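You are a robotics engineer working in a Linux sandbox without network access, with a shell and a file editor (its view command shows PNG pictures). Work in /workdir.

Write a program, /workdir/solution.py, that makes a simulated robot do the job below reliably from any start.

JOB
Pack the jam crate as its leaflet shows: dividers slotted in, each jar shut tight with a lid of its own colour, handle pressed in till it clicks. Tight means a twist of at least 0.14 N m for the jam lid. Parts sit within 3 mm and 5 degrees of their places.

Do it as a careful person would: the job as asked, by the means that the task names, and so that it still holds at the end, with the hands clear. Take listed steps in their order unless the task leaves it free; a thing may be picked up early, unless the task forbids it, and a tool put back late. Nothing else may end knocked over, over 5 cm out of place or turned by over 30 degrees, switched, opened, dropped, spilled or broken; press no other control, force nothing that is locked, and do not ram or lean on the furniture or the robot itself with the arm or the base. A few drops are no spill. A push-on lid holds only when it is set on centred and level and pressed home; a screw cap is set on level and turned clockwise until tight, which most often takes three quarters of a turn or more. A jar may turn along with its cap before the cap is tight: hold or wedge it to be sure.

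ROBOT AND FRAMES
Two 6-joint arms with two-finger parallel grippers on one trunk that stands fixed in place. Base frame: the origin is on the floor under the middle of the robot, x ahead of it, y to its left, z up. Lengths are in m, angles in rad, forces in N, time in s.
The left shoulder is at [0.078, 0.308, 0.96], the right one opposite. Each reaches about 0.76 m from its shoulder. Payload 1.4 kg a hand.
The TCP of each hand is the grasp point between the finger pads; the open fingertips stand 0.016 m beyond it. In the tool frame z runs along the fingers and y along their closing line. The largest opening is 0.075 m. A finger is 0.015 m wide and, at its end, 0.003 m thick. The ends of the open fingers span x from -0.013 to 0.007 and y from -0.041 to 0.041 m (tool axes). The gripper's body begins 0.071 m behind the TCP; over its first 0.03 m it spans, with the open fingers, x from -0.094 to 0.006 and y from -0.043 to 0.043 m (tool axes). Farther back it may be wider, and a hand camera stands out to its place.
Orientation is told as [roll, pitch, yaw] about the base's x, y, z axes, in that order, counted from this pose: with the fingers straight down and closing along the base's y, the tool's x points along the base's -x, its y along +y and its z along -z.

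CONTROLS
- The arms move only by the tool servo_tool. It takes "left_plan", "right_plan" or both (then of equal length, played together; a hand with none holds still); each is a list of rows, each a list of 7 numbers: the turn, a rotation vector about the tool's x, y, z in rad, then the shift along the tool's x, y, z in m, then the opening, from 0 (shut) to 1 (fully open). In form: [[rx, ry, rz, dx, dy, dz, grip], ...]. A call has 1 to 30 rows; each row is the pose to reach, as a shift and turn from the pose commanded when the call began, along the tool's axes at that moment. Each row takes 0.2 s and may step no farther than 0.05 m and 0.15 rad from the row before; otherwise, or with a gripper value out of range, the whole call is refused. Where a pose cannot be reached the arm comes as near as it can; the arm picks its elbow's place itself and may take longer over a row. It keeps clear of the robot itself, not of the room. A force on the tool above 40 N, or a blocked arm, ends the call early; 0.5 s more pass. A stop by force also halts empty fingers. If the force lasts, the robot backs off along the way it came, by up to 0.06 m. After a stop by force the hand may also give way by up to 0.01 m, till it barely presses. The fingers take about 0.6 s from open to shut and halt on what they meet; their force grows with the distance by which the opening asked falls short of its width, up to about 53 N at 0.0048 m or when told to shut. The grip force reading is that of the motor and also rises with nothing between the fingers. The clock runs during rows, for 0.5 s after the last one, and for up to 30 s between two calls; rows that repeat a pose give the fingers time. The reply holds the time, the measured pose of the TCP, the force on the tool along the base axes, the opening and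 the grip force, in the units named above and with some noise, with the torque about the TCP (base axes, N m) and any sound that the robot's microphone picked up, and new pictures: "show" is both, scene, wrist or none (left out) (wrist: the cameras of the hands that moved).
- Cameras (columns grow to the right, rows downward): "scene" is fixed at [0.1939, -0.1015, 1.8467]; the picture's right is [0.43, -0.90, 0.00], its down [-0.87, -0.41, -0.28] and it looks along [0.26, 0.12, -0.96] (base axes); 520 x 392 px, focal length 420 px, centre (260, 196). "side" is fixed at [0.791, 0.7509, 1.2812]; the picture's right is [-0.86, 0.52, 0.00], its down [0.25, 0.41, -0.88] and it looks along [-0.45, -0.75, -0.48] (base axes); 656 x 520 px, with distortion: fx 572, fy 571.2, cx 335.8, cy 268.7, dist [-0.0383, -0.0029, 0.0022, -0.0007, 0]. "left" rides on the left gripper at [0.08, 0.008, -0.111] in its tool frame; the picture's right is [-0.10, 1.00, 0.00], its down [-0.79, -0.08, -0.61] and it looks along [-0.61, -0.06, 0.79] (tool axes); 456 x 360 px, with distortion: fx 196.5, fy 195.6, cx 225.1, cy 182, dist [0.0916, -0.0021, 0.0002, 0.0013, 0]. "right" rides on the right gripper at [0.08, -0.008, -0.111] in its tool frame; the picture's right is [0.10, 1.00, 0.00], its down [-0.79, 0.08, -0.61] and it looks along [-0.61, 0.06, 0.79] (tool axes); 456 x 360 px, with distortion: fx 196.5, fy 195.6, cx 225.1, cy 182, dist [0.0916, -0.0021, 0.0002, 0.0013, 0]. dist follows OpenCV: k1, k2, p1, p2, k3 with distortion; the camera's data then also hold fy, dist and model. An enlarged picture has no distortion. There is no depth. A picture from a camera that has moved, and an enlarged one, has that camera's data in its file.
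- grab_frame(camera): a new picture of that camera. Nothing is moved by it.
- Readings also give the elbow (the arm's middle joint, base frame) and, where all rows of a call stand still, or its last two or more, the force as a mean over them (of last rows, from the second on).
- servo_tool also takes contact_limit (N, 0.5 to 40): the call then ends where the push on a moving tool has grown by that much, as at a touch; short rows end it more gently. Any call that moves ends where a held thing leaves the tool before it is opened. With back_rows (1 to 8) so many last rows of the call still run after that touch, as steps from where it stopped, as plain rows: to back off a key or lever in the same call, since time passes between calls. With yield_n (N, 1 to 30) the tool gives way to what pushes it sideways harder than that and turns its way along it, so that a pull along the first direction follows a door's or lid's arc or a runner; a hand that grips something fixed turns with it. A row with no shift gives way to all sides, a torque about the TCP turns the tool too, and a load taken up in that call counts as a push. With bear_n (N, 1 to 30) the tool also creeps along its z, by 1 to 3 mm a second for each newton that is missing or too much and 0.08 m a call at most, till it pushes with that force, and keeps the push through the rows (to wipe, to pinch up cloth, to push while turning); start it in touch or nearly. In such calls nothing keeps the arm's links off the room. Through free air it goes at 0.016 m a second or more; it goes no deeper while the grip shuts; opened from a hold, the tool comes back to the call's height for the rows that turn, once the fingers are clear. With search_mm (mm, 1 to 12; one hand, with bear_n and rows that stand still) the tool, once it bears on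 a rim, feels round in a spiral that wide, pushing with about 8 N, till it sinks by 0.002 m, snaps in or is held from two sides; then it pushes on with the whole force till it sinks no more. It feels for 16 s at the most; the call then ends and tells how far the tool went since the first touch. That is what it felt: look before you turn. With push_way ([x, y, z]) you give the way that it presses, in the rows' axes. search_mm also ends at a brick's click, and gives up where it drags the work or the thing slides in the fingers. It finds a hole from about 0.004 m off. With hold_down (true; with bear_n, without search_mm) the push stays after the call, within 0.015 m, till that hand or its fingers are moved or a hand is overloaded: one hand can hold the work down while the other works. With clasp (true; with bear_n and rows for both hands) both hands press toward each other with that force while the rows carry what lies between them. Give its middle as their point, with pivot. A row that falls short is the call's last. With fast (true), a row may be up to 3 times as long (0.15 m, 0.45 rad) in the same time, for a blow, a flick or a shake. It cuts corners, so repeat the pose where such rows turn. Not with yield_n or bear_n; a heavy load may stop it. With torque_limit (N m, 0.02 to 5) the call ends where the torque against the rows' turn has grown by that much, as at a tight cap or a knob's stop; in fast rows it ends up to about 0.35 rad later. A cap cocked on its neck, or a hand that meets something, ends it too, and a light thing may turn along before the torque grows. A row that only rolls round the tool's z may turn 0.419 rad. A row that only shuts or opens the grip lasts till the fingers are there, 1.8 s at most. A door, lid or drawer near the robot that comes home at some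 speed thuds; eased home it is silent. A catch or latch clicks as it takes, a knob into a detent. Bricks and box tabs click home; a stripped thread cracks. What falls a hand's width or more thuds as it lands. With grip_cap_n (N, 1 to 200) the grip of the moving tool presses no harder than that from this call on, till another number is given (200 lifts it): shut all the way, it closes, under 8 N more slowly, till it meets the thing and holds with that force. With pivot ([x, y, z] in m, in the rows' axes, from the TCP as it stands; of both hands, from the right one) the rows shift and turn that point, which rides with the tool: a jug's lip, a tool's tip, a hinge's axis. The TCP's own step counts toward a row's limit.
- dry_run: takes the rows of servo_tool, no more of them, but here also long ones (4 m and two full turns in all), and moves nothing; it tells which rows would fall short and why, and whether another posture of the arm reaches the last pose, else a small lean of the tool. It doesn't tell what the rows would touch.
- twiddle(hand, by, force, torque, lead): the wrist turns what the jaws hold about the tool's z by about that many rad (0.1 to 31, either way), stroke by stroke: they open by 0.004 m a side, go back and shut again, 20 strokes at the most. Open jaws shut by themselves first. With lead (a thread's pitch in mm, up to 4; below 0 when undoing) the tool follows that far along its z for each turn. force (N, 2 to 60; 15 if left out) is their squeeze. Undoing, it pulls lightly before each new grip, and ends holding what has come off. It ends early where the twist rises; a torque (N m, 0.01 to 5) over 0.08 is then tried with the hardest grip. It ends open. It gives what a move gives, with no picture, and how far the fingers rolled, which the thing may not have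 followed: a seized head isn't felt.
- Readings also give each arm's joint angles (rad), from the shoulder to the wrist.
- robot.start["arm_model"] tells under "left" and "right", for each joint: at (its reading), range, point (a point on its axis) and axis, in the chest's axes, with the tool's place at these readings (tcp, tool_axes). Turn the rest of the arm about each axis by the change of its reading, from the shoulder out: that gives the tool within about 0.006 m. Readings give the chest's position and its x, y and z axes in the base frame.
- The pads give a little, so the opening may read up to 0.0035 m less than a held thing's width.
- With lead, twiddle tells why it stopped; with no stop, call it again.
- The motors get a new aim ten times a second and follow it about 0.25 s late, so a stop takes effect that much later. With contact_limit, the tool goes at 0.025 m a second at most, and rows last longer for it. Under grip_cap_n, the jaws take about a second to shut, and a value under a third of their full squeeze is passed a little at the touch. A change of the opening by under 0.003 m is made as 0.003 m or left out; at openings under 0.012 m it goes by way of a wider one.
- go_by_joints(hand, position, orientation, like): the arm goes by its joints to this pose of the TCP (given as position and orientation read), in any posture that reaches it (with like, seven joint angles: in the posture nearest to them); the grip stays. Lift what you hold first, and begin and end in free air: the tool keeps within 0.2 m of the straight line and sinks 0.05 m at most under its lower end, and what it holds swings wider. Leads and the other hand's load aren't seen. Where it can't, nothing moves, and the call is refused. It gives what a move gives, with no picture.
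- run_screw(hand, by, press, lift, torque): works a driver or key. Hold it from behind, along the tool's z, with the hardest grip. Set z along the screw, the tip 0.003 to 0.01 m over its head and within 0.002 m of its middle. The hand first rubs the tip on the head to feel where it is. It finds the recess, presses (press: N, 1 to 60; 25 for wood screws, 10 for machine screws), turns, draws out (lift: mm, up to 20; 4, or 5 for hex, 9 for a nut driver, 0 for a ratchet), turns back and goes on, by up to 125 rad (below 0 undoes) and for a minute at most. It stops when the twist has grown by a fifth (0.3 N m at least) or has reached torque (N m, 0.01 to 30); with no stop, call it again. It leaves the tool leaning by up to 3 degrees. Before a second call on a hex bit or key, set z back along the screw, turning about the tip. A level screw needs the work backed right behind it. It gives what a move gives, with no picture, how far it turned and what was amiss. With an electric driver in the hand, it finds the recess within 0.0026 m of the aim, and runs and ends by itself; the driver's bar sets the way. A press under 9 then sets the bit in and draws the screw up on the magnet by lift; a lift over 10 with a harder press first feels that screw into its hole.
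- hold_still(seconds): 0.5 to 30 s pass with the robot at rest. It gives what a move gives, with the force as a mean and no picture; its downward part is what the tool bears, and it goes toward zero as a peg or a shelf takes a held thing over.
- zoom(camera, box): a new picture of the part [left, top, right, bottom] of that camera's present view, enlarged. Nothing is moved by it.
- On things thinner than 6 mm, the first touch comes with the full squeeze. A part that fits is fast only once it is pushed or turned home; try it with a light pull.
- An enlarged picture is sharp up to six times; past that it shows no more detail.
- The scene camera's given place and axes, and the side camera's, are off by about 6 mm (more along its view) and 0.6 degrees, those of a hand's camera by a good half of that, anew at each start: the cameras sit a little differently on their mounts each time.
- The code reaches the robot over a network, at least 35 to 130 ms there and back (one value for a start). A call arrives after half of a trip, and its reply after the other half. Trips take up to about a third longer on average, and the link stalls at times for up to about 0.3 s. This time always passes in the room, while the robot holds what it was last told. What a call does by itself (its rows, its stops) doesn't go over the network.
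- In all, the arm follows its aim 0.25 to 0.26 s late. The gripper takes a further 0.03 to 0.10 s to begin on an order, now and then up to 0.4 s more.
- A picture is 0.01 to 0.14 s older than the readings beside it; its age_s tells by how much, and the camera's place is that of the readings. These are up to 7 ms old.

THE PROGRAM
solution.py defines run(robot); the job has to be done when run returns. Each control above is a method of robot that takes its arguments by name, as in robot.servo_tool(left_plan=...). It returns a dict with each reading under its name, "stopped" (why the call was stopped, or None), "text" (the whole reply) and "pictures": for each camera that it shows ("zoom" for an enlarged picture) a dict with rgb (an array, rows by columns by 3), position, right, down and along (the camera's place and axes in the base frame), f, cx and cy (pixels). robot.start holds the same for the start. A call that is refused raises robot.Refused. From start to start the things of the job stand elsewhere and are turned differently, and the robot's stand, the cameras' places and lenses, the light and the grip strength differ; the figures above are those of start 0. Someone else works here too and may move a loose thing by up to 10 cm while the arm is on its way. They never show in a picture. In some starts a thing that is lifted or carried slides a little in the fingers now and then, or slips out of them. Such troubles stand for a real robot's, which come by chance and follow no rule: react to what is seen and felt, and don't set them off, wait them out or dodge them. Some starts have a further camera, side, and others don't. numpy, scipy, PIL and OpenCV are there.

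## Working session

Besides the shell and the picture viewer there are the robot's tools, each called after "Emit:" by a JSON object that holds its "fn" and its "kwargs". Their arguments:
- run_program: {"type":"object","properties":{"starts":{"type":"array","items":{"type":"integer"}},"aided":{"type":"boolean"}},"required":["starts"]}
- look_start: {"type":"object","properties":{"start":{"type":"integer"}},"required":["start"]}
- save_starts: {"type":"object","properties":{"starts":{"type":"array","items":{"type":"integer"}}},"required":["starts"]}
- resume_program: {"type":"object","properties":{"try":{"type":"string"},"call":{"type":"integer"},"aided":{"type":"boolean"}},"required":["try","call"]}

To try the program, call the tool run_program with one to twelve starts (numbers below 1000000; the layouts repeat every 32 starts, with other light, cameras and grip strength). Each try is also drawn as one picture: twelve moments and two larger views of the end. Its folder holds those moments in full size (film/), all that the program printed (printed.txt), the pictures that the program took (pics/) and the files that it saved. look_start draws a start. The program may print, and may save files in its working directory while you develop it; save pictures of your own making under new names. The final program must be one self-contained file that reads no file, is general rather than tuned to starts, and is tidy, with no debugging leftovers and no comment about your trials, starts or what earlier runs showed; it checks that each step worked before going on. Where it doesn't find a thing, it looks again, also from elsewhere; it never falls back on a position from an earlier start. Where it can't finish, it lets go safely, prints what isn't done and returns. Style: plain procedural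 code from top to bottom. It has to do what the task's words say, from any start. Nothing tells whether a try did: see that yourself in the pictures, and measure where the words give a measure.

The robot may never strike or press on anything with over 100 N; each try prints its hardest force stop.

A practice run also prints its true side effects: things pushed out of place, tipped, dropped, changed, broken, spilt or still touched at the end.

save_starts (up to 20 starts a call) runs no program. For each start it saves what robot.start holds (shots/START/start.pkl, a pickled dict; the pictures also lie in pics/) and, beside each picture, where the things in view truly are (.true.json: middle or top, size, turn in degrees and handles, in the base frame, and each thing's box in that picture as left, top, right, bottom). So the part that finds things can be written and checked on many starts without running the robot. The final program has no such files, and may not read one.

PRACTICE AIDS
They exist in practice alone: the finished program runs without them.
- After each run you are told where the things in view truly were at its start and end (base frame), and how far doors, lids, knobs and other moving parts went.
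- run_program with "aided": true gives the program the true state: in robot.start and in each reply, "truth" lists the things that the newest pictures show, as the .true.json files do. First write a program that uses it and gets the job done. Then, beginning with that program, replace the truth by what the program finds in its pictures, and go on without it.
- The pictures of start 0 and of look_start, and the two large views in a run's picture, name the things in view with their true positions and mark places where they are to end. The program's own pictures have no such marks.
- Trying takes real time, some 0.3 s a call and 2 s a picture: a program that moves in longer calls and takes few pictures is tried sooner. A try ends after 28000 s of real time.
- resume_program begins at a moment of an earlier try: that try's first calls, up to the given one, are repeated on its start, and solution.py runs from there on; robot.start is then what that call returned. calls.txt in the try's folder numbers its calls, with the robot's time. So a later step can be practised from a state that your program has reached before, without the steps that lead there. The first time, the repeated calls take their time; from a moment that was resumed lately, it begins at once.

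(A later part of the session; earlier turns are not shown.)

```bash
cd /workdir && cat src/h_move.py src/i_plan.py
```

```text
# ---------------------------------------------------------------- moving

FULL_OPENING = 75 * MM
PARKED = {"left": np.array([0.9, 0.1, 0.2, -0.4, 0.0, -0.2]), "right": np.array([-1.05, 0.15, 0.15, -0.4, 0.0, 0.15])}
JOINT_MARGIN = np.array([0.1, 0.1, 0.42, 0.04, 0.1, 0.12])
FINGER_STATIONS = np.array([(16, 3.1, -7.3), (12, 3.8, -10), (8, 4.4, -13), (4, 5.1, -15), (0, 5.7, -18), (-6, 6.7, -22),
                            (-12, 7.7, -26), (-22, 12, -35), (-32, 16, -44), (-44, 21, -68), (-55, 25.4, -94)])
HAND_BALLS = np.array([(x, y, -78, 11) for x in (-83, -64, -44, -24, -5) for y in (-26, 0, 26)]
                      + [(x, y, z, 4) for x in range(-90, 3, 7) for y in (-39, 39) for z in (-75, -82)]
                      + [(-44, 0, -105, 32), (-80, 0, -100, 16), (-44, 0, -140, 36), (-44, 0, -175, 45), (-44, 0, -215, 45),
                         (5, 0, -120, 12), (28, 0, -120, 12), (50, 0, -120, 12), (85, 0, -118, 22)]) * MM
STIFFNESS = np.array([72, 68, 70, 17, 10, 10])
STRANGER_HEIGHT, AMPLE = 60 * MM, 15 * MM
BODY_FRONT, BODY_TOP = 0.2, 0.88
LEAFLET_START, LEAFLET_LEAN = 0.32, 0.4  # along the mat's far edge from its right end; set-back per height


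def joints_for(hand, tools):
    """The joint readings at which a hand truly takes these poses."""
    over_foot = inverse(frames[hand + " foot"]["pose"]) @ tools @ inverse(frames[hand]["pose"])
    return arm_joints(over_foot) - frames[hand + " joints"]["offsets"]


def tools_at(hand, joints):
    return frames[hand + " foot"]["pose"] @ arm_pose(joints + frames[hand + " joints"]["offsets"]) @ frames[hand]["pose"]


def slack(hand, tools):
    """By how many rad the tightest joint keeps its margin at these poses; below zero they are out of reach."""
    joints = joints_for(hand, tools)
    room = [np.minimum(angles - JOINT_LOW, JOINT_HIGH - angles) for angles in (joints, joints + frames[hand + " joints"]["offsets"])]
    return (np.minimum(room[0], room[1] + (0, 0, 0, 1, 0, 1)) - JOINT_MARGIN).min(-1)


def hand_balls(opening, load=None):
    """Balls (x, y, z, radius) that make up a hand, with the points of what it carries."""
    fingers = [(x, side * (opening / MM / 2 + y), z, 0) for z, thick, back in FINGER_STATIONS for side in (1, -1)
               for x, y in ((5.5, 0), (5.5, thick), (back / 2, (thick + 3) / 2), (back, 3), (back, 0))]
    carried = np.zeros((0, 3)) if load is None else load[::1 + len(load) // 150]
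    return np.r_[np.array(fingers) * MM, HAND_BALLS, np.insert(carried, 3, 0, axis=1)]


def present_balls(hand):
    loads = [carry(place(name, hand), models[name]["point"]) for name in riding_on(hand)]
    return hand_balls(readings[hand + "_grip_width"], np.concatenate(loads) if loads else None)


def obstacles(*skip):
    """The models and poses of all things but these."""
    return [(models[name], place(name)) for name in models if name not in skip]


def clearance(tools, balls, things):
    """For each tool pose, the gap (up to AMPLE) to the robot's body, things, strangers on the mat and the leaflets."""
    points, radii = carry(tools, balls[:, :3]).reshape(-1, 3), np.tile(balls[:, 3], len(tools))
    x, y, z = points.T.copy()
    gaps = np.minimum(np.maximum(x - BODY_FRONT, z - BODY_TOP) - radii, AMPLE)
    if "room" in notes:
        behind = np.maximum(notes["mat"][1, 0] + LEAFLET_LEAN * (z - TABLE_Z) - x, notes["mat"][0, 1] + LEAFLET_START - y)
        strangers = np.maximum(map_value(notes["room"], points) - GRID, z - TABLE_Z - STRANGER_HEIGHT)
        gaps = np.minimum(gaps, np.minimum(behind, strangers) - radii)
    for model, where in things:
        corners = carry(where, model["corners"])
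        middle, half = (corners.max(0) + corners.min(0)) / 2, np.ptp(corners, axis=0) / 2 + AMPLE
        near = np.flatnonzero(z - radii < middle[2] + half[2])
        near = near[np.maximum(np.abs(x[near] - middle[0]) - half[0], np.abs(y[near] - middle[1]) - half[1]) < radii[near]]
        local = carry(inverse(where), points[near])
        for part in model["solids"] if len(near) else ():
            if np.ptp(part["corners"][:, 2]) > 0.5 * MM:
                gaps[near] = np.minimum(gaps[near], depth_outside(part, local) - radii[near])
    return gaps.reshape(len(tools), -1).min(1)


def play(robot, hand, path, **options):
    """Steers through joint readings, row by row, from where the arm stands. Returns why it stopped, if it did."""
    start, tools = arm_pose(frames[hand + " joints"]["read"]), arm_pose(np.array(path))
    for first in range(0, len(tools), 30):
        steps = to_twist(inverse(start) @ tools[first:first + 30])
        rows = np.insert(steps, 6, min(1.0, notes[hand + " opening"] / FULL_OPENING), axis=1)
        stopped = note(robot.servo_tool(**{hand + "_plan": rows.tolist()}, **options))["stopped"]
        if stopped:
            return stopped
        start = start @ from_twist(steps[-1])
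    return None


def stand(robot, hand, rows=1, **options):
    return play(robot, hand, [frames[hand + " joints"]["read"]] * rows, **options)


def set_opening(robot, hand, opening, **options):
    """Moves the fingers and returns how far apart they end."""
    notes[hand + " opening"] = opening
    stand(robot, hand, **options)
    return readings[hand + "_grip_width"]


def line(start, goal, step):
    """Poses from start (left out) to goal, no more than a row apart."""
    twist = to_twist(inverse(start) @ goal)
    count = 1 + int(max(np.linalg.norm(twist[3:]) / step, np.linalg.norm(twist[:3]) / 0.1))
    return start @ from_twist(np.linspace(0, 1, count + 1)[1:, None] * twist)


def glide(robot, hand, goal, step=15 * MM, **options):
    """Moves the tool straight to a pose."""
    return play(robot, hand, joints_for(hand, line(place(hand), goal, step)), **options)


def push_down(robot, hand, force):
    """Adds so many N to the downward push of a hand that bears on something, by the stiffness of its joints."""
    joints = frames[hand + " joints"]["read"]
    tool, jacobian = arm_jacobian(joints)
    return play(robot, hand, [joints + jacobian[3:].T @ tool[2, :3] * -force * share / STIFFNESS
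                              for share in np.linspace(0, 1, 2 + int(abs(force) / 4))[1:]])


def misfit(hand, goal, points):
    """The largest level and upright distances of points on the tool from where a tool pose would have them."""
    error = carry(goal, points) - carry(place(hand), points)
    return np.linalg.norm(error[:, :2], axis=1).max(), np.abs(error[:, 2]).max()


def settle(robot, hand, goal, points, level=0.7 * MM, height=2.5 * MM, tries=10):
    """Nudges the sticking joints till points on the tool are where the pose goal() would have them.

    Returns whether they are near there; it stops short where the hand is blocked.
    """
    lag = np.zeros(3)
    for attempt in range(tries):
        off, high = misfit(hand, goal(), points)
        if off < level * (1 + attempt / tries) and high < height or np.linalg.norm(lag) > 20 * MM:
            break
        aim = place(hand) @ from_twist(to_twist(inverse(place(hand)) @ goal()) * (1.0 if attempt == 0 else 0.7))
        glide(robot, hand, aim)
        lag += (aim - place(hand))[:3, 3]
    return max(misfit(hand, goal(), points)) < 4 * MM


def rise(robot, hand, height):
    """Lifts the tool straight up; where it was pressing down, the first of the way only eases that push."""
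    top = place(hand)[2, 3] + height
    for _ in range(3):
        if place(hand)[2, 3] < top - 4 * MM:
            glide(robot, hand, shift(z=top - place(hand)[2, 3]) @ place(hand), 8 * MM)


def way_up(hand, joints, top):
    """Joint readings that lift the tool to a height: straight up while the arm reaches, then from the shoulder."""
    tool = tools_at(hand, joints)
    tools = pose(position=np.arange(0, max(top - tool[2, 3], MM), 8 * MM)[:, None] * UP) @ tool
    tools = tools[:max(1, np.cumprod(slack(hand, tools) > -0.1).sum())]
    straight = joints_for(hand, tools)
    swings = np.arange(0.02, min(0.9, (top - tools[-1, 2, 3]) / 0.42), 0.02)[:, None] * (0, -1, 0, 1, 0, 0)
    return np.r_[straight, np.minimum(straight[-1] + swings, np.maximum(straight[-1], JOINT_HIGH - JOINT_MARGIN))]


def route(hand, goal):
    """The lowest clear way to these joint readings: up, across and down again. Near its ends it may be tight."""
    start, balls, things = frames[hand + " joints"]["read"], present_balls(hand), obstacles(*riding_on(hand))
    ends = tools_at(hand, np.array([start, goal]))
    end_gaps, best = clearance(ends, balls, things), (-6 * MM, None)
    lowest = TABLE_Z + (50 if riding_on(hand) else 75) * MM
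    for top in ends[:, 2, 3].min() + np.arange(0, 0.32, 0.015):
        up, down = way_up(hand, start, top), way_up(hand, goal, top)[::-1]
        across = np.linspace(up[-1], down[0], 2 + int(np.abs(down[0] - up[-1]).max() / 0.02))
        points = carry(tools_at(hand, across), balls[:, :3])
        if np.linalg.norm(points[0] - points[-1], axis=1).max() > 40 * MM and (points[..., 2] - balls[:, 3]).min() < lowest:
            continue
        path = np.r_[up, across[1:-1], down]
        tools = tools_at(hand, path)
        aside = np.linalg.norm(tools[:, None, :2, 3] - ends[:, :2, 3], axis=2)
        spare = (clearance(tools, balls, things) - np.minimum((end_gaps + 0.3 * aside - 3 * MM).min(1), 14 * MM)).min()
        if spare > 0:
            return path
        best = max(best, (spare, path), key=lambda option: option[0])
    return best[1]


def travel(robot, hand, goal):
    """Takes the arm to these joint readings along a clear way. Returns whether it got there."""
    if goal is not PARKED[hand]:
        park(robot, HANDS[hand == "left"])
    path = route(hand, goal)
    if path is None:
        say("no route")  #DEV
        return False
    tools = arm_pose(path)
    steps = to_twist(np.linalg.inv(tools[:-1]) @ tools[1:])
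    pace = 22 * MM if riding_on(hand) else 35 * MM
    gone = np.r_[0, np.cumsum(np.maximum(np.linalg.norm(steps[:, 3:], axis=1) / pace, np.linalg.norm(steps[:, :3], axis=1) / 0.125))]
    count = 3 + int(gone[-1])
    marks = np.interp(np.arange(1, count + 2), [0, 2, count - 2, count] if count > 4 else [0, count],
                      [0, 1, gone[-1] - 1, gone[-1]] if count > 4 else [0, gone[-1]])
    return play(robot, hand, np.transpose([np.interp(marks, gone, angles) for angles in path.T])) is None


def park(robot, hand):
    if np.abs(frames[hand + " joints"]["read"] - PARKED[hand]).max() > 0.1:
        travel(robot, hand, PARKED[hand])


def hover_over(robot, hand, point, height, swing=0.0):
    """Takes a hand to where its camera looks down at a point of the table. Returns whether it got there."""
    toward = unit((point - ARM_FOOT[hand][:3, 3]) * (1, 1, 0))
    tools = np.array([tool_pose(point + height * UP - back * toward, np.arctan2(toward[1], toward[0]) + swing, pitch * DEG)
                      for back in (0.05, 0.1, 0.15, 0.2) for pitch in range(0, 31, 5)])
    reachable = tools[slack(hand, tools) > 0]
    return len(reachable) > 0 and travel(robot, hand, joints_for(hand, reachable[0]))
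# ---------------------------------------------------------------- choosing a hand and a grasp
# A task names a part, the thing it is to go onto (None: the table), its possible poses there and, as entry,
# how high over them it first meets that thing. A plan adds a hand, a grasp and their cost.

TIP_CORNERS = np.array([(5.1, 0, 16), (-7.3, 0, 16)]) * MM
PITCHES = np.arange(0, 51, 5) * DEG
HEADINGS = np.arange(0, 360, 7.5) * DEG
WIDTHS = {"short": 4 * MM, "long": 4 * MM, "jar": 34 * MM, "lid": 39.7 * MM, "handle": 13.8 * MM, "crate": 7 * MM}
LIFTS = {"short": 50 * MM, "long": 50 * MM, "jar": 50 * MM, "lid": 35 * MM, "handle": 35 * MM, "crate": 25 * MM}
RADII = {"jar": 32 * MM, "lid": 20 * MM}
STROKE_STEPS = 10


def pinch(x, y, lowest, yaw, pitch, roll):
    """The tool pose whose pads lie over a point, with the fingertips reaching down to the height lowest."""
    tool = pose(turn([roll, 0, 0])) @ tool_pose((0, 0, 0), yaw, pitch)
    pad = carry(tool, PAD)
    return shift(x - pad[0], y - pad[1], lowest - carry(tool, TIP_CORNERS)[:, 2].min()) @ tool


@functools.cache
def grasps_of(kind):
    """Tool poses in the frame of an upright part, each with a cost; the pitch changes fastest."""
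    if kind in ("jar", "lid"):
        ways = [(0, 0, 53.5 if kind == "jar" else 2.5, yaw, 0, 0) for yaw in HEADINGS]
    elif kind == "crate":
        ways = [(x, y, 22, yaw, 0, abs(x) / 57) for x in (-57, 0, 57) for y in (-59, 59) for yaw in (0, np.pi)]
        ways += [(x, y, 22, yaw, 0, 1) for x in (-87.1, 87.1) for y in (-35, 35) for yaw in (np.pi / 2, -np.pi / 2)]
    elif kind == "long":
        ways = [(x, 0, lowest, yaw, roll, abs(x) / 20 + abs(roll) / 4 + lowest / 20) for x in (0, -12, 12, -45, 45)
                for lowest in (19, 23) for yaw in (0, np.pi) for roll in (0, -3, 3, -5, 5)]
    else:
        places, lowest = ((-13, 13), 15) if kind == "short" else ((0, -25, 25), BAR_Z / MM - 11)
        ways = [(x, 0, lowest, yaw, 0, abs(x) / 15) for x in places for yaw in (0, np.pi)]
    options = [(pinch(x * MM, y * MM, lowest * MM, yaw, pitch, roll * DEG), cost + ((pitch - 10 * DEG) / (12 * DEG)) ** 2)
               for x, y, lowest, yaw, roll, cost in ways for pitch in PITCHES]
    return tuple(np.array(column) for column in zip(*options))


def ratings(hand, kind, tools, things):
    """What each of these tool poses round a part costs in reach and clearance; infinite where it won't do."""
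    room = np.minimum(slack(hand, tools), slack(hand, shift(z=LIFTS[kind]) @ tools))
    gaps = np.full(len(tools), -np.inf)
    if (room > -0.1).any():
        gaps[room > -0.1] = clearance(tools[room > -0.1], hand_balls(WIDTHS[kind] + 14 * MM), things) / MM
    costs = 12 * (0.2 - room).clip(0) + 150 * (-room).clip(0) + 0.5 * (7 - gaps).clip(0) + 6 * (1.5 - gaps).clip(0)
    return np.where(gaps > -2, costs, np.inf)


def taking(hand, name, more=()):
    """What each grasp of a part costs where the part is."""
    grasps, costs = grasps_of(kind_of(name))
    return costs + ratings(hand, kind_of(name), place(name) @ grasps, obstacles(name) + list(more))


def finishing(hand, task, grasps):
    """What each grasp (column) costs at each home (row); with a lid on a jar the hand must also turn a whole stroke."""
    name, base = task["name"], task["base"]
    tools = (place(base) @ task["homes"][:, None] @ grasps).reshape(-1, 4, 4)
    costs = ratings(hand, kind_of(name), tools, obstacles(name, base) if base in JARS else obstacles(name))
    costs = costs.reshape(-1, len(grasps)) + np.reshape(task["extras"], (-1, 1))
    if base in JARS:
        costs = costs + 0.3 * joints_for(hand, tools)[:, 5].reshape(costs.shape) ** 2
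        costs = np.max([np.roll(costs, step, 0) for step in range(STROKE_STEPS + 1)], axis=0)
    return costs


def begun(task):
    """Whether a task's part has been left in its place without sitting right."""
    return task["base"] is not None and frames[task["name"]]["parent"] == task["base"]


def onward(hand, task):
    """What each grasp costs at its best home; a loose lid can be turned any way, so only the pitch counts there."""
    grasps = grasps_of(kind_of(task["name"]))[0]
    if task["base"] in JARS:
        costs = finishing(hand, task, grasps[:len(PITCHES)])
        return costs.ravel() if begun(task) else np.tile(costs.min(0), len(HEADINGS))
    return finishing(hand, task, grasps).min(0)


def new_task(name, base, homes, entry=0.0, extras=0.0):
    return {"name": name, "base": base, "homes": np.array(homes), "entry": entry, "extras": extras}


def new_plan(task, hand, costs):
    return {"task": task, "hand": hand, "cost": costs.min(), "grasp": grasps_of(kind_of(task["name"]))[0][costs.argmin()]}


def cheapest(plans):
    return min((plan for plan in plans if plan and np.isfinite(plan["cost"])), key=lambda plan: plan["cost"], default=None)


def plan_direct(task):
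    return cheapest(new_plan(task, hand, taking(hand, task["name"]) + onward(hand, task)) for hand in HANDS)


# ---------------------------------------------------------------- making room and bringing things within reach

CELL_X, CELL_Y = {"red": -57 * MM, "orange": 0.0, "purple": 57 * MM}, 28.7 * MM
PACKED_CRATE = assemble([block((-91, 91), (-63, 63), (0, 40), PINE), block((-82, 82), (-54, 54), (40, 75), PINE)])


def ground_plan(name, *poses):
    """The spots of the table that a thing covers at these poses and between them."""
    corners = np.concatenate([carry(where, models[name]["corners"]) for where in poses])
    return silhouette([{"corners": corners}], np.eye(4), 1000 * UP)


def radial(hand, points):
    return np.linalg.norm(points[..., :2] - ARM_FOOT[hand][:2, 3], axis=-1)


def free_spots(name, crate_goal):
    """A few places with room for a jar or lid: within reach of both hands, or of one at least."""
    taken = [ground_plan(other, place(other)) for other in on_table() if other != name]
    taken += [notes["room"] == 0] + ([ground_plan("crate", place("crate"), crate_goal)] if "crate" in models else [])
    radius = RADII[kind_of(name)]
    room = (distance_to(np.any(taken, axis=0)) - radius) / MM
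    base = np.where((room > 10) & on_mat(SPOTS, radius + 12 * MM), ((30 - room) / 10).clip(0) ** 2, np.inf)
    base += 4 * np.linalg.norm(SPOTS[..., :2] - place(name)[:2, 3], axis=2)
    left, right = (((radial(hand, SPOTS) - 0.46) / 0.04).clip(0) ** 2 for hand in HANDS)
    spots = []
    for scores in (base + left + right, base + right, base + left):
        for _ in range(3):
            for spot in spots:
                scores[np.linalg.norm(SPOTS - spot, axis=2) < 30 * MM] = np.inf
            if np.isfinite(scores.min()):
                spots.append(SPOTS.reshape(-1, 3)[scores.argmin()])
    return spots


def plan_relay(name, crate_goal, task=None):
    """The best way to set a jar or lid down on a free spot, from which its task can go on."""
    kind = kind_of(name)
    grasps, costs = grasps_of(kind)
    takes = {hand: taking(hand, name) for hand in HANDS}
    later = {hand: costs + (onward(hand, task) if task else 2 * (hand == "left")) for hand in HANDS}
    things, plans = obstacles(name) + [(PACKED_CRATE, crate_goal)], []
    for spot in free_spots(name, crate_goal):
        there = {hand: ratings(hand, kind, shift(*spot) @ grasps, things) for hand in HANDS}
        for index, yaw in enumerate(HEADINGS):
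            turned = {hand: np.roll(there[hand], -index * len(PITCHES)) for hand in HANDS}
            rest = min((turned[hand] + later[hand]).min() for hand in HANDS) + 5 + 4 * notes["moved"].count(name)
            relay = new_task(name, None, [upright(spot, yaw)])
            plans += [new_plan(relay, hand, takes[hand] + turned[hand] + rest) for hand in HANDS]
    return cheapest(plans)


def remoteness(where):
    """What it costs to work at the crate in this pose: the right hand brings the handle, either hand the rest."""
    cells = carry(where, np.array([(x, y, 0) for x in CELL_X.values() for y in (-CELL_Y, CELL_Y)]))
    farthest = np.minimum(radial("left", cells), radial("right", cells)).max()
    return ((np.array([radial("right", where[:3, 3]) - 0.48, farthest - 0.51]) / 0.02).clip(0) ** 2).sum()


def choose_crate_goal():
    """Where the crate had best stand, and the jars and lids that are in its way there."""
    now = place("crate")
    fixed = distance_to((notes["room"] == 0) | (ground_plan("rack", place("rack")) > 0))
    least = min(15 * MM, fixed[ground_plan("crate", now) > 0].min() - GRID)
    loose = [name for name in on_table() if kind_of(name) in RADII]
    centres = np.array([place(name)[:3, 3] for name in loose]).reshape(-1, 3)
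    needs = np.array([RADII[kind_of(name)] + 12 * MM for name in loose])
    needs = np.minimum(needs, map_value(distance_to(ground_plan("crate", now)), centres) - GRID)
    best = remoteness(now) - 2.5 - 2 * notes["moved"].count("crate"), now, []
    for step in itertools.product(np.arange(-0.22, 0.001, 0.01), np.arange(-0.12, 0.061, 0.01)):
        goal = shift(*step) @ now
        cost = remoteness(goal) + 5 * np.linalg.norm(step)
        if cost < best[0] and (carry(goal, models["crate"]["corners"])[:, :2] > notes["mat"][0] + 15 * MM).all():
            swept = ground_plan("crate", now, goal)
            in_way = [name for name, near in zip(loose, map_value(distance_to(swept), centres) < needs) if near]
            if fixed[swept > 0].min() >= least and cost + 1.2 * len(in_way) < best[0]:
                best = cost + 1.2 * len(in_way), goal, in_way
    return best[1:]


def stranded(name):
    """Whether a jar or lid can be taken much better now than once the crate is full."""
    later = min(taking(hand, name, [(PACKED_CRATE, place("crate"))]).min() for hand in HANDS)
    return later > 6 and later > 3 + min(taking(hand, name).min() for hand in HANDS)


def plan_preparation():
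    """While the crate holds no jar: draws it within easy reach, and fetches out what it would shut in."""
    goal, in_way = choose_crate_goal()
    if in_way:
        return cheapest(plan_relay(name, goal) for name in in_way)
    if np.linalg.norm(goal - place("crate")) > MM:
        return plan_direct(new_task("crate", None, [goal]))
    return cheapest(plan_relay(name, goal) for name in on_table()
                    if kind_of(name) in RADII and notes["moved"].count(name) < 2 and stranded(name))
```

```bash
cd /workdir && cat src/j_handle.py src/k_job.py
```

```text
# ---------------------------------------------------------------- picking up and setting down

WIGGLE = np.r_[circle(1.3 * MM, 6), circle(2.6 * MM, 8)]
NUDGE = spread(0.05, 3, 4, 0.05)
PINCH = np.array([2 * DEG, 0.4 * DEG, 1.5 * DEG, 0.5 * MM, 1.5 * MM, 0.3 * MM])
SLIDE = np.array([0.3 * DEG, 3 * DEG, 0.3 * DEG, 3 * MM, 0.1 * MM, 3 * MM])


def height_over(name, base, home):
    return place(name, base)[2, 3] - home[2, 3]


def holding_at(hand, name, base, home, height, aside=(0, 0)):
    """The tool pose that holds a part this high over its home in the frame of base."""
    return place(base) @ shift(*aside, height) @ home @ inverse(place(name, hand))


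def holds_something(hand):
    return readings[hand + "_grip_width"] > 1.5 * MM and notes[hand + " opening"] == 0


def still_held(robot, hand, name):
    """Looks how a part lies in the hand now. Returns whether it is still there."""
    loosen(name, 0.08 * SLIDE)
    if holds_something(hand) and not measure(robot, hand, name, SLIDE):
        measure(robot, hand, name, 3 * SLIDE)
    return holds_something(hand)


def note_pinch(hand, name):
    """Takes in that the middle plane of a pinched part, or its axis, lies midway between the pads."""
    placed, effect = relative(name, hand)
    kind, (x, _, z) = kind_of(name), carry(inverse(placed), PAD)
    if kind in ("short", "long"):
        points = np.array([(x + dx * MM, 0, z + dz * MM) for dx in (-20, 20) for dz in (-20, 20)])
    elif kind == "handle":
        points = np.array([(x + dx * MM, 0, BAR_Z) for dx in (-12, 12)])
    else:
        points = np.array([(0, 0, z + dz * MM) for dz in (-12, 12)])
    rows = np.c_[np.cross(points, placed[1, :3]), np.tile(placed[1, :3], (len(points), 1))] / (0.3 * MM)
    correct(effect, rows.T @ rows, -rows.T @ carry(placed, points)[:, 1] / (0.3 * MM))


def shut_on(robot, hand, name):
    """Shuts the fingers. Returns whether they met the part's width; from then on it rides with the hand."""
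    kind = kind_of(name)
    width = set_opening(robot, hand, 0)
    say("width", width)  #DEV
    if not -2.5 * MM < width - WIDTHS[kind] < 1.5 * MM:
        set_opening(robot, hand, min(FULL_OPENING, max(width, WIDTHS[kind]) + 12 * MM))
        return False
    attach(name, hand)
    if kind != "crate":
        loosen(name, PINCH * ((0.3, 1, 1, 1, 1, 1) if kind == "handle" else 1))
        note_pinch(hand, name)
    return True


def grip(robot, hand, name, grasp):
    """Takes hold of a part with this grasp, looking at it on the way. Returns whether that worked."""
    kind = kind_of(name)
    notes[hand + " opening"] = WIDTHS[kind] + 18 * MM

    def over(height):
        return shift(z=height) @ place(name) @ grasp

    if not travel(robot, hand, joints_for(hand, over(LIFTS[kind] + 5 * MM))) or not undisturbed(robot):
        return False
    if root_of(name) != "crate":
        measure(robot, "scene", "crate", NUDGE)
    if root_of(name) != name and not measure(robot, hand, root_of(name), NUDGE):
        return False
    view = view_of(robot, hand, name, 8 * MM)
    if not recognise(view, name, NUDGE) or kind == "jar" and notes["labels"][name] < 0.6 and read_labels(view, name):
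        return False
    if glide(robot, hand, over(22 * MM)) or not measure(robot, hand, name):
        return False
    if not settle(robot, hand, lambda: over(20 * MM), PAD[None], level=1.2 * MM, height=4 * MM):
        return False
    glide(robot, hand, over(0), 6 * MM)
    settle(robot, hand, lambda: over(0), PAD[None], level=1.0 * MM, height=1.3 * MM, tries=4)
    measure(robot, hand, name)
    say("before close", tw(inverse(over(0)) @ place(hand)))  #DEV
    near = settle(robot, hand, lambda: over(0), PAD[None], level=2 * MM, height=2 * MM, tries=2)
    return near and shut_on(robot, hand, name)


def line_up(robot, hand, name, base, home, entry):
    """Brings the held part to just above the height entry. Returns whether it is held and its goal is in sight."""
    corners = models[name]["corners"]
    feet = corners[corners[:, 2] < corners[:, 2].min() + MM]
    if not (still_held(robot, hand, name) and measure(robot, hand, root_of(base), NUDGE)):
        return False
    if base in JARS:
        measure(robot, hand, base)
    glide(robot, hand, holding_at(hand, name, base, home, entry + 6 * MM), 8 * MM)
    measure(robot, hand, root_of(base))
    if not still_held(robot, hand, name):
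        return False
    if name == "handle":
        measure(robot, "scene", base, NUDGE)
        measure(robot, "scene", name, SLIDE)
    settle(robot, hand, lambda: holding_at(hand, name, base, home, entry + 4 * MM), carry(place(name, hand), feet))
    say("settled", tw(inverse(home) @ place(name, base)))  #DEV
    return holds_something(hand)


def lower(robot, hand, name, base, home, floor, asides=()):
    """Lowers the held part in short steps to the height floor over its home. Returns whether it got there.

    Where it meets something, it keeps a light push and tries these level offsets.
    """
    lag, aside, asides = 0.0, (0, 0), iter(asides)
    while height_over(name, base, home) > floor:
        height, step = height_over(name, base, home), 3 * MM
        if lag > 8 * MM:
            step, aside = 0.6 * MM, next(asides, None)
        if aside is None or glide(robot, hand, holding_at(hand, name, base, home, height - step, aside)):
            return False
        lag += step - height + height_over(name, base, home)
        say("lower", tw(inverse(home) @ place(name, base)), "lag %.1f" % (lag / MM), readings[hand + "_wrist_force"])  #DEV
    return True


def bring(robot, hand, task):
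    """Takes the held part to the home that suits its grasp best and starts it in. Returns that home, or None."""
    name, base, entry = task["name"], task["base"], task["entry"]
    costs = finishing(hand, task, inverse(place(name, hand))[None])[:, 0]
    home = task["homes"][costs.argmin()]
    say("deliver", name, base, "%.1f" % costs.min())  #DEV
    if np.isinf(costs.min()) or not travel(robot, hand, joints_for(hand, holding_at(hand, name, base, home, entry + 20 * MM))):
        return None
    if base is None:
        return home if still_held(robot, hand, name) else None
    for _ in range(3):
        if not line_up(robot, hand, name, base, home, entry):
            return None
        if lower(robot, hand, name, base, home, entry - 5 * MM, WIGGLE):
            return home
        rise(robot, hand, entry + 20 * MM - height_over(name, base, home))
    return None


def let_go(robot, hand, name, base, home):
    """Opens the hand and backs off; the part is taken to stand in its home or, on the table, right under the hand."""
    set_opening(robot, hand, WIDTHS[kind_of(name)] + 12 * MM)
    if base is None:
        lay_down(name, None, upright((*place(name)[:2, 3], TABLE_Z), yaw_of(place(name))), spread(0.1, 1.5, 1.5, 0.1))
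    else:
        set_frame(name, base, home, spread(0.3, 2, 1, 0.3) if name in JARS else spread(0.3, 0.3, 0.4, 0.4))
    loosen(hand, spread(0.2, 0.2, 0.7, 1))
    rise(robot, hand, 30 * MM)


def set_down(robot, hand, name, home):
    """Sets the held part on the table. Returns whether it is seen standing there."""
    glide(robot, hand, holding_at(hand, name, None, home, 7 * MM), 8 * MM)
    lower(robot, hand, name, None, home, -12 * MM, [(0, 0)] * 3)
    if not holds_something(hand) or height_over(name, None, home) > 6 * MM:
        return False
    let_go(robot, hand, name, None, home)
    notes["moved"].append(name)
    return measure(robot, hand, name, NUDGE)


def draw_crate(robot, hand, home):
    """Slides the gripped crate to another place, hardly lifting it."""
    glide(robot, hand, shift(z=6 * MM) @ place(hand))
    glide(robot, hand, holding_at(hand, "crate", None, home, 4 * MM), 6 * MM)
    return set_down(robot, hand, "crate", upright((*place("crate")[:2, 3], TABLE_Z), yaw_of(home)))


# ---------------------------------------------------------------- the last stretch: sliding in, screwing on, pressing home

LID_SEAT = shift(z=56 * MM)
TIGHT_TWIST, LEAST_TURN, JAR_PLAY = 0.32, 120 * DEG, 6 * DEG


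def slide_home(robot, hand, name, base, home):
    """Slides a part that has entered down to its seat. Returns whether it got there."""
    glide(robot, hand, holding_at(hand, name, base, home, -5 * MM), 8 * MM)
    push = 2 if name in JARS else 6
    push_down(robot, hand, push)
    measure(robot, hand, base, NUDGE)
    say("down", tw(inverse(home) @ place(name, base)), readings[hand + "_wrist_force"])  #DEV
    seated = height_over(name, base, home) < (5 * MM if name in JARS else 2.5 * MM)
    push_down(robot, hand, -push)
    return seated


def press_home(robot, hand, name, base, home):
    """Presses the handle harder and harder till it clicks. Returns whether it did."""
    lower(robot, hand, name, base, home, -4 * MM)
    push, clicked = 0, False
    while push < 40 and not clicked:
        if push_down(robot, hand, 2):
            return False
        push, clicked = push + 2, any(sound in readings["text"].partition("heard:")[2] for sound in ("snap", "click"))
        say("press", push, tw(inverse(home) @ place(name, base)), readings[hand + "_wrist_force"])  #DEV
    push_down(robot, hand, -push)
    return clicked


def swivel(robot, hand, name, angle, climb=0.0):
    """Turns the hand about the upright axis of a lid."""
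    axis = place(name)[:3, 3]
    shares = np.linspace(0, 1, 2 + int(abs(angle) / 0.11))[1:]
    tools = [upright(axis + climb * min(1, 3 * share) * UP, angle * share) @ shift(*-axis) @ place(hand) for share in shares]
    return play(robot, hand, joints_for(hand, np.array(tools)))


def square_up(robot, hand, lid):
    """Turns a jar that is wound against the walls of its cell back, by its tight lid, to the middle of its play."""
    square = yaw_of(place(hand)) + JAR_PLAY
    for _ in range(5):
        if wrap(square - yaw_of(place(hand))) > 0.6 * DEG:
            swivel(robot, hand, lid, wrap(square - yaw_of(place(hand))))
    say("askew %.1f" % (wrap(yaw_of(place(hand)) - square) / DEG))  #DEV


def screw_home(robot, hand, name, jar, home):
    """Turns a lid clockwise, stroke by stroke, till it is tight; the cell keeps the jar from turning with it."""
    grasp, twists = inverse(place(name, hand)), [0.1] * 3
    lower(robot, hand, name, jar, home, -6 * MM)
    for _ in range(10):
        turned, excess = 0.0, 0.0
        while turned < STROKE_STEPS * HEADINGS[1] - DEG and excess < TIGHT_TWIST:
            step = HEADINGS[1] / (1 if excess < 0.1 else 2)
            if swivel(robot, hand, name, -step, -0.06 * MM) or not holds_something(hand):
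                return False
            twists.append(readings[hand + "_wrist_torque"][2])
            turned, excess = turned + step, twists[-1] - np.percentile(twists, 40)
            notes["turned"][name] += step
            say("turn %.0f" % (notes["turned"][name] / DEG), tw(place(name, jar))[3:], readings[hand + "_wrist_force"], "%.2f" % twists[-1])  #DEV
        if excess >= TIGHT_TWIST:
            square_up(robot, hand, name)
            loosen("crate", 0.5 * NUDGE)
            return notes["turned"][name] > LEAST_TURN
        set_opening(robot, hand, WIDTHS["lid"] + 10 * MM)
        set_frame(name, jar, shift(z=1.5 * MM) @ home, spread(0.5, 0, 0.3, 1))
        swivel(robot, hand, name, wrap(yaw_of(place(name) @ grasp @ inverse(place(hand)))), 5 * MM)
        measure(robot, hand, name)
        settle(robot, hand, lambda: place(name) @ grasp, PAD[None], level=1 * MM, height=1.3 * MM, tries=5)
        if not shut_on(robot, hand, name):
            return False
        glide(robot, hand, shift(z=-5 * MM) @ place(hand))
    return False


def sits_right(robot, hand, name, base, home):
    """Looks at a part that has been let go, a divider from the side. Returns whether it is not seen out of its place."""
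    if kind_of(name) in ("short", "long"):
        across = place(name)[:3, 1] * np.sign(place(name)[:3, 1] @ (ARM_FOOT[hand] - place(name))[:3, 3])
        notes[hand + " opening"] = FULL_OPENING
        hover_over(robot, hand, place(name)[:3, 3] + (0.1 if kind_of(name) == "short" else 0.02) * across, 0.11)
    measure(robot, hand, root_of(base), NUDGE)
    measure(robot, hand, name, spread(3, 1, 1.5, 5))
    error = inverse(home) @ place(name, base)
    say("LEFT AT", name, tw(error))  #DEV
    return np.abs(to_twist(error)[:3]).max() < 4 * DEG and np.abs(error[:3, 3]).max() < 2.5 * MM


def seat(robot, hand, name, base, home):
    """Takes a part that has entered all the way home and lets go. Returns whether it sits there."""
    if base is None:
        return set_down(robot, hand, name, home)
    finish = screw_home if base in JARS else press_home if (name, base) == ("handle", "crate") else slide_home
    finished = finish(robot, hand, name, base, home)
    let_go(robot, hand, name, base, home)
    return sits_right(robot, hand, name, base, home) and finished
# ---------------------------------------------------------------- the job

GROOVES = {"short divider 1": (-28.5 * MM, np.pi / 2), "short divider 2": (28.5 * MM, np.pi / 2), "long divider": (0, 0)}
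PARTS = [*GROOVES, *JARS, *LIDS, "handle"]
HANDLE_SEAT = 12 * MM
MOST_SETBACKS = 8


def look_over(robot):
    """Makes sure of where the things on the table are, and searches for missing ones, if need be with the hands' cameras."""
    for hand in HANDS:
        if riding_on(hand) != ["crate"]:
            park(robot, hand)
    for name in on_table():
        if name == "crate":
            notes["purple_end"] = place(name)[:3, 0]
        if not measure(robot, "scene", name, NUDGE):
            say("LOST", name)  #DEV
            del models[name]
    view = take_view(robot, "scene")
    notes.setdefault("mat", find_mat(view))
    find_in_view(robot, view)
    map_strangers(view)
    for hand, y in (("right", -0.25), ("right", -0.05), ("left", 0.05), ("left", 0.25)):
        point = np.array([notes["mat"][:, 0].mean(), y, TABLE_Z])
        if missing() and not any(map(riding_on, HANDS)) and hover_over(robot, hand, point, 0.22):
            say("MISSING", missing())  #DEV
            find_in_view(robot, take_view(robot, hand, SPOTS[::8, ::8].reshape(-1, 3)))
            map_strangers(view)


def calibrate(robot, hand):
    """Learns where a hand's camera sits from the fingers, and where the hand truly is from the crate."""
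    for swing in (0, 0.7, -0.7):
        if hover_over(robot, hand, place("crate")[:3, 3], 0.15, swing):
            for opening in (30 * MM, FULL_OPENING) if swing == 0 else ():
                set_opening(robot, hand, opening)
                measure(robot, hand, hand)
            measure(robot, hand, "crate")


def unrack(name):
    """From now on a part that stands in the rack counts as a thing of its own."""
    if name in notes["racked"]:
        notes["racked"].remove(name)
        models["rack"], models[name] = build_model("rack"), build_model(name)
        set_frame(name, "rack", RACK_PLACES[name], np.array([0.7 * DEG, 0.1 * DEG, 0.3 * DEG, 1 * MM, 0.3 * MM, 0.1 * MM]))


def jar_task(name):
    """A jar goes to its colour's far cell first, with its labels toward the crate's long sides if it possibly can."""
    twins = [other for other in notes["done"] if other in JARS and colour_of(other) == colour_of(name)]
    row = -np.sign(place(twins[0], "crate")[1, 3]) if twins else np.copysign(1, place("crate")[0, 1])
    homes = [upright((CELL_X[colour_of(name)], row * CELL_Y, FLOOR_Z), quarter * np.pi / 2) for quarter in range(4)]
    return new_task(name, "crate", homes, 35 * MM, (0, 30, 0, 30))


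def open_tasks():
    """The tasks that are left of the first step of the leaflet that isn't done."""
    left = [name for name in PARTS if name not in notes["done"]]
    if left[0] in RACK_PLACES:
        unrack(left[0])
        x, yaw = GROOVES.get(left[0], (0, 0))
        seat, rim = (FLOOR_Z, WALL_Z) if left[0] in GROOVES else (HANDLE_SEAT, SOCKET_Z)
        tasks = [new_task(left[0], "crate", [upright((x, 0, seat), yaw + half) for half in (0, np.pi)], rim - seat)]
    elif left[0] in JARS:
        tasks = [jar_task(name) for name in left if name in JARS]
    else:
        tasks = [new_task(name, jar, [LID_SEAT @ upright((0, 0, 0), yaw) for yaw in HEADINGS], JAR_HEIGHT - LID_SEAT[2, 3])
                 for name in left if name in LIDS for jar in JARS if colour_of(jar) == colour_of(name)
                 and riding_on(jar) == ([] if name in on_table() else [name])]
    tasks = [task for task in tasks if task["name"] in models]
    for task in filter(begun, tasks):
        now = place(task["name"], task["base"])
        if task["base"] in JARS:
            set_frame(task["name"], task["base"], LID_SEAT, spread(1, 0, 0.5, 1.5))
            return [task]
        return [dict(task, homes=task["homes"][[np.abs(task["homes"] - now).sum((1, 2)).argmin()]], extras=0.0)]
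    return tasks


def next_plan():
    """The next thing to do: a preparation, a task of the leaflet, or a relay that brings its part within reach."""
    if "crate" not in models or "rack" not in models:
        return None
    tasks = open_tasks()
    plan = None if riding_on("crate") else plan_preparation()
    plan = plan or cheapest(map(plan_direct, tasks))
    if plan is None or plan["cost"] > 7 and plan["task"]["base"] is not None and plan["task"]["name"] != "crate":
        loose = [task for task in tasks if kind_of(task["name"]) in RADII]
        plan = cheapest([plan] + [plan_relay(task["name"], place("crate"), task) for task in loose])
    return plan


def carry_out(robot, plan):
    """Carries out a plan and ticks its part off where it has reached its place. Returns whether all went well."""
    task, hand, name = plan["task"], plan["hand"], plan["task"]["name"]
    checkpoint()  #DEV
    say("PLAN", name, "->", task["base"], hand, "cost %.1f" % plan["cost"], "pitch %.0f" % (180 - tilt_of(plan["grasp"]) / DEG), task["homes"][0][:2, 3] / MM)  #DEV
    entered = begun(task)
    if not grip(robot, hand, name, plan["grasp"]):
        return False
    if name == "crate":
        return draw_crate(robot, hand, task["homes"][0])
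    if entered and (name in LIDS or name == "handle"):
        home = min(task["homes"], key=lambda home: np.abs(home - place(name, task["base"])).sum())
    else:
        notes["turned"][name] = 0.0
        rise(robot, hand, 25 * MM + entered * task["entry"])
        home = bring(robot, hand, task) if still_held(robot, hand, name) else None
    if home is None or not seat(robot, hand, name, task["base"], home):
        return False
    if task["base"] is not None:
        notes["done"].append(name)
    if name in GROOVES:
        notes["slotted"][name] = home
        models["crate"] = build_model("crate")
        del models[name]
    return True


def put_back(robot, hand, name):
    """Frees a hand: what came from the rack goes back there, anything else onto a spot that is seen to be bare."""
    if name == "crate":
        set_down(robot, hand, name, upright((*place(name)[:2, 3], TABLE_Z), yaw_of(place(name))))
        return
    if name in RACK_PLACES:
        leans = [pose(turn(yaw * UP) @ turn([roll * DEG, 0, 0])) for roll in (0, -3, 3) for yaw in (0, np.pi)]
        task = new_task(name, "rack", RACK_PLACES[name] @ leans, 11 * MM, (0, 0, 2, 2, 2, 2))
    else:
        map_strangers(take_view(robot, "scene"))
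        task = new_task(name, None, [upright(spot, yaw) for spot in free_spots(name, place("crate")) for yaw in HEADINGS[::2]])
    home = bring(robot, hand, task) if len(task["homes"]) and task["base"] in [None, *models] else None
    if home is not None:
        seat(robot, hand, name, task["base"], home)


def recover(robot):
    """After a setback: empties the hands and takes a fresh look at everything."""
    for hand in HANDS:
        if place(hand)[2, 3] < TABLE_Z + 0.14 and riding_on(hand) != ["crate"]:
            rise(robot, hand, 20 * MM)
        for name in riding_on(hand):
            if holds_something(hand):
                put_back(robot, hand, name)
        for name in riding_on(hand):
            if not holds_something(hand):
                say("DROPPED", name)  #DEV
                del models[name]
    look_over(robot)


def pack(robot):
    look_over(robot)
    for hand in HANDS if "crate" in models else ():
        calibrate(robot, hand)
    setbacks = []
    while len(notes["done"]) < len(PARTS) and setbacks.count(len(notes["done"])) < MOST_SETBACKS:
        plan = None if any(map(riding_on, HANDS)) else next_plan()
        if plan is None or not carry_out(robot, plan):
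            setbacks.append(len(notes["done"]))
            say("SETBACK", len(setbacks), plan is None)  #DEV
            recover(robot)


def run(robot):
    robot = Traced(robot)  #DEV
    set_up_frames(robot.start)
    pack(robot)
    for hand in HANDS:
        park(robot, hand)
    checkpoint()  #DEV
    left = [name for name in PARTS if name not in notes["done"]]
    print("Not done: " + ", ".join(left) if left else "The crate is packed.")
```

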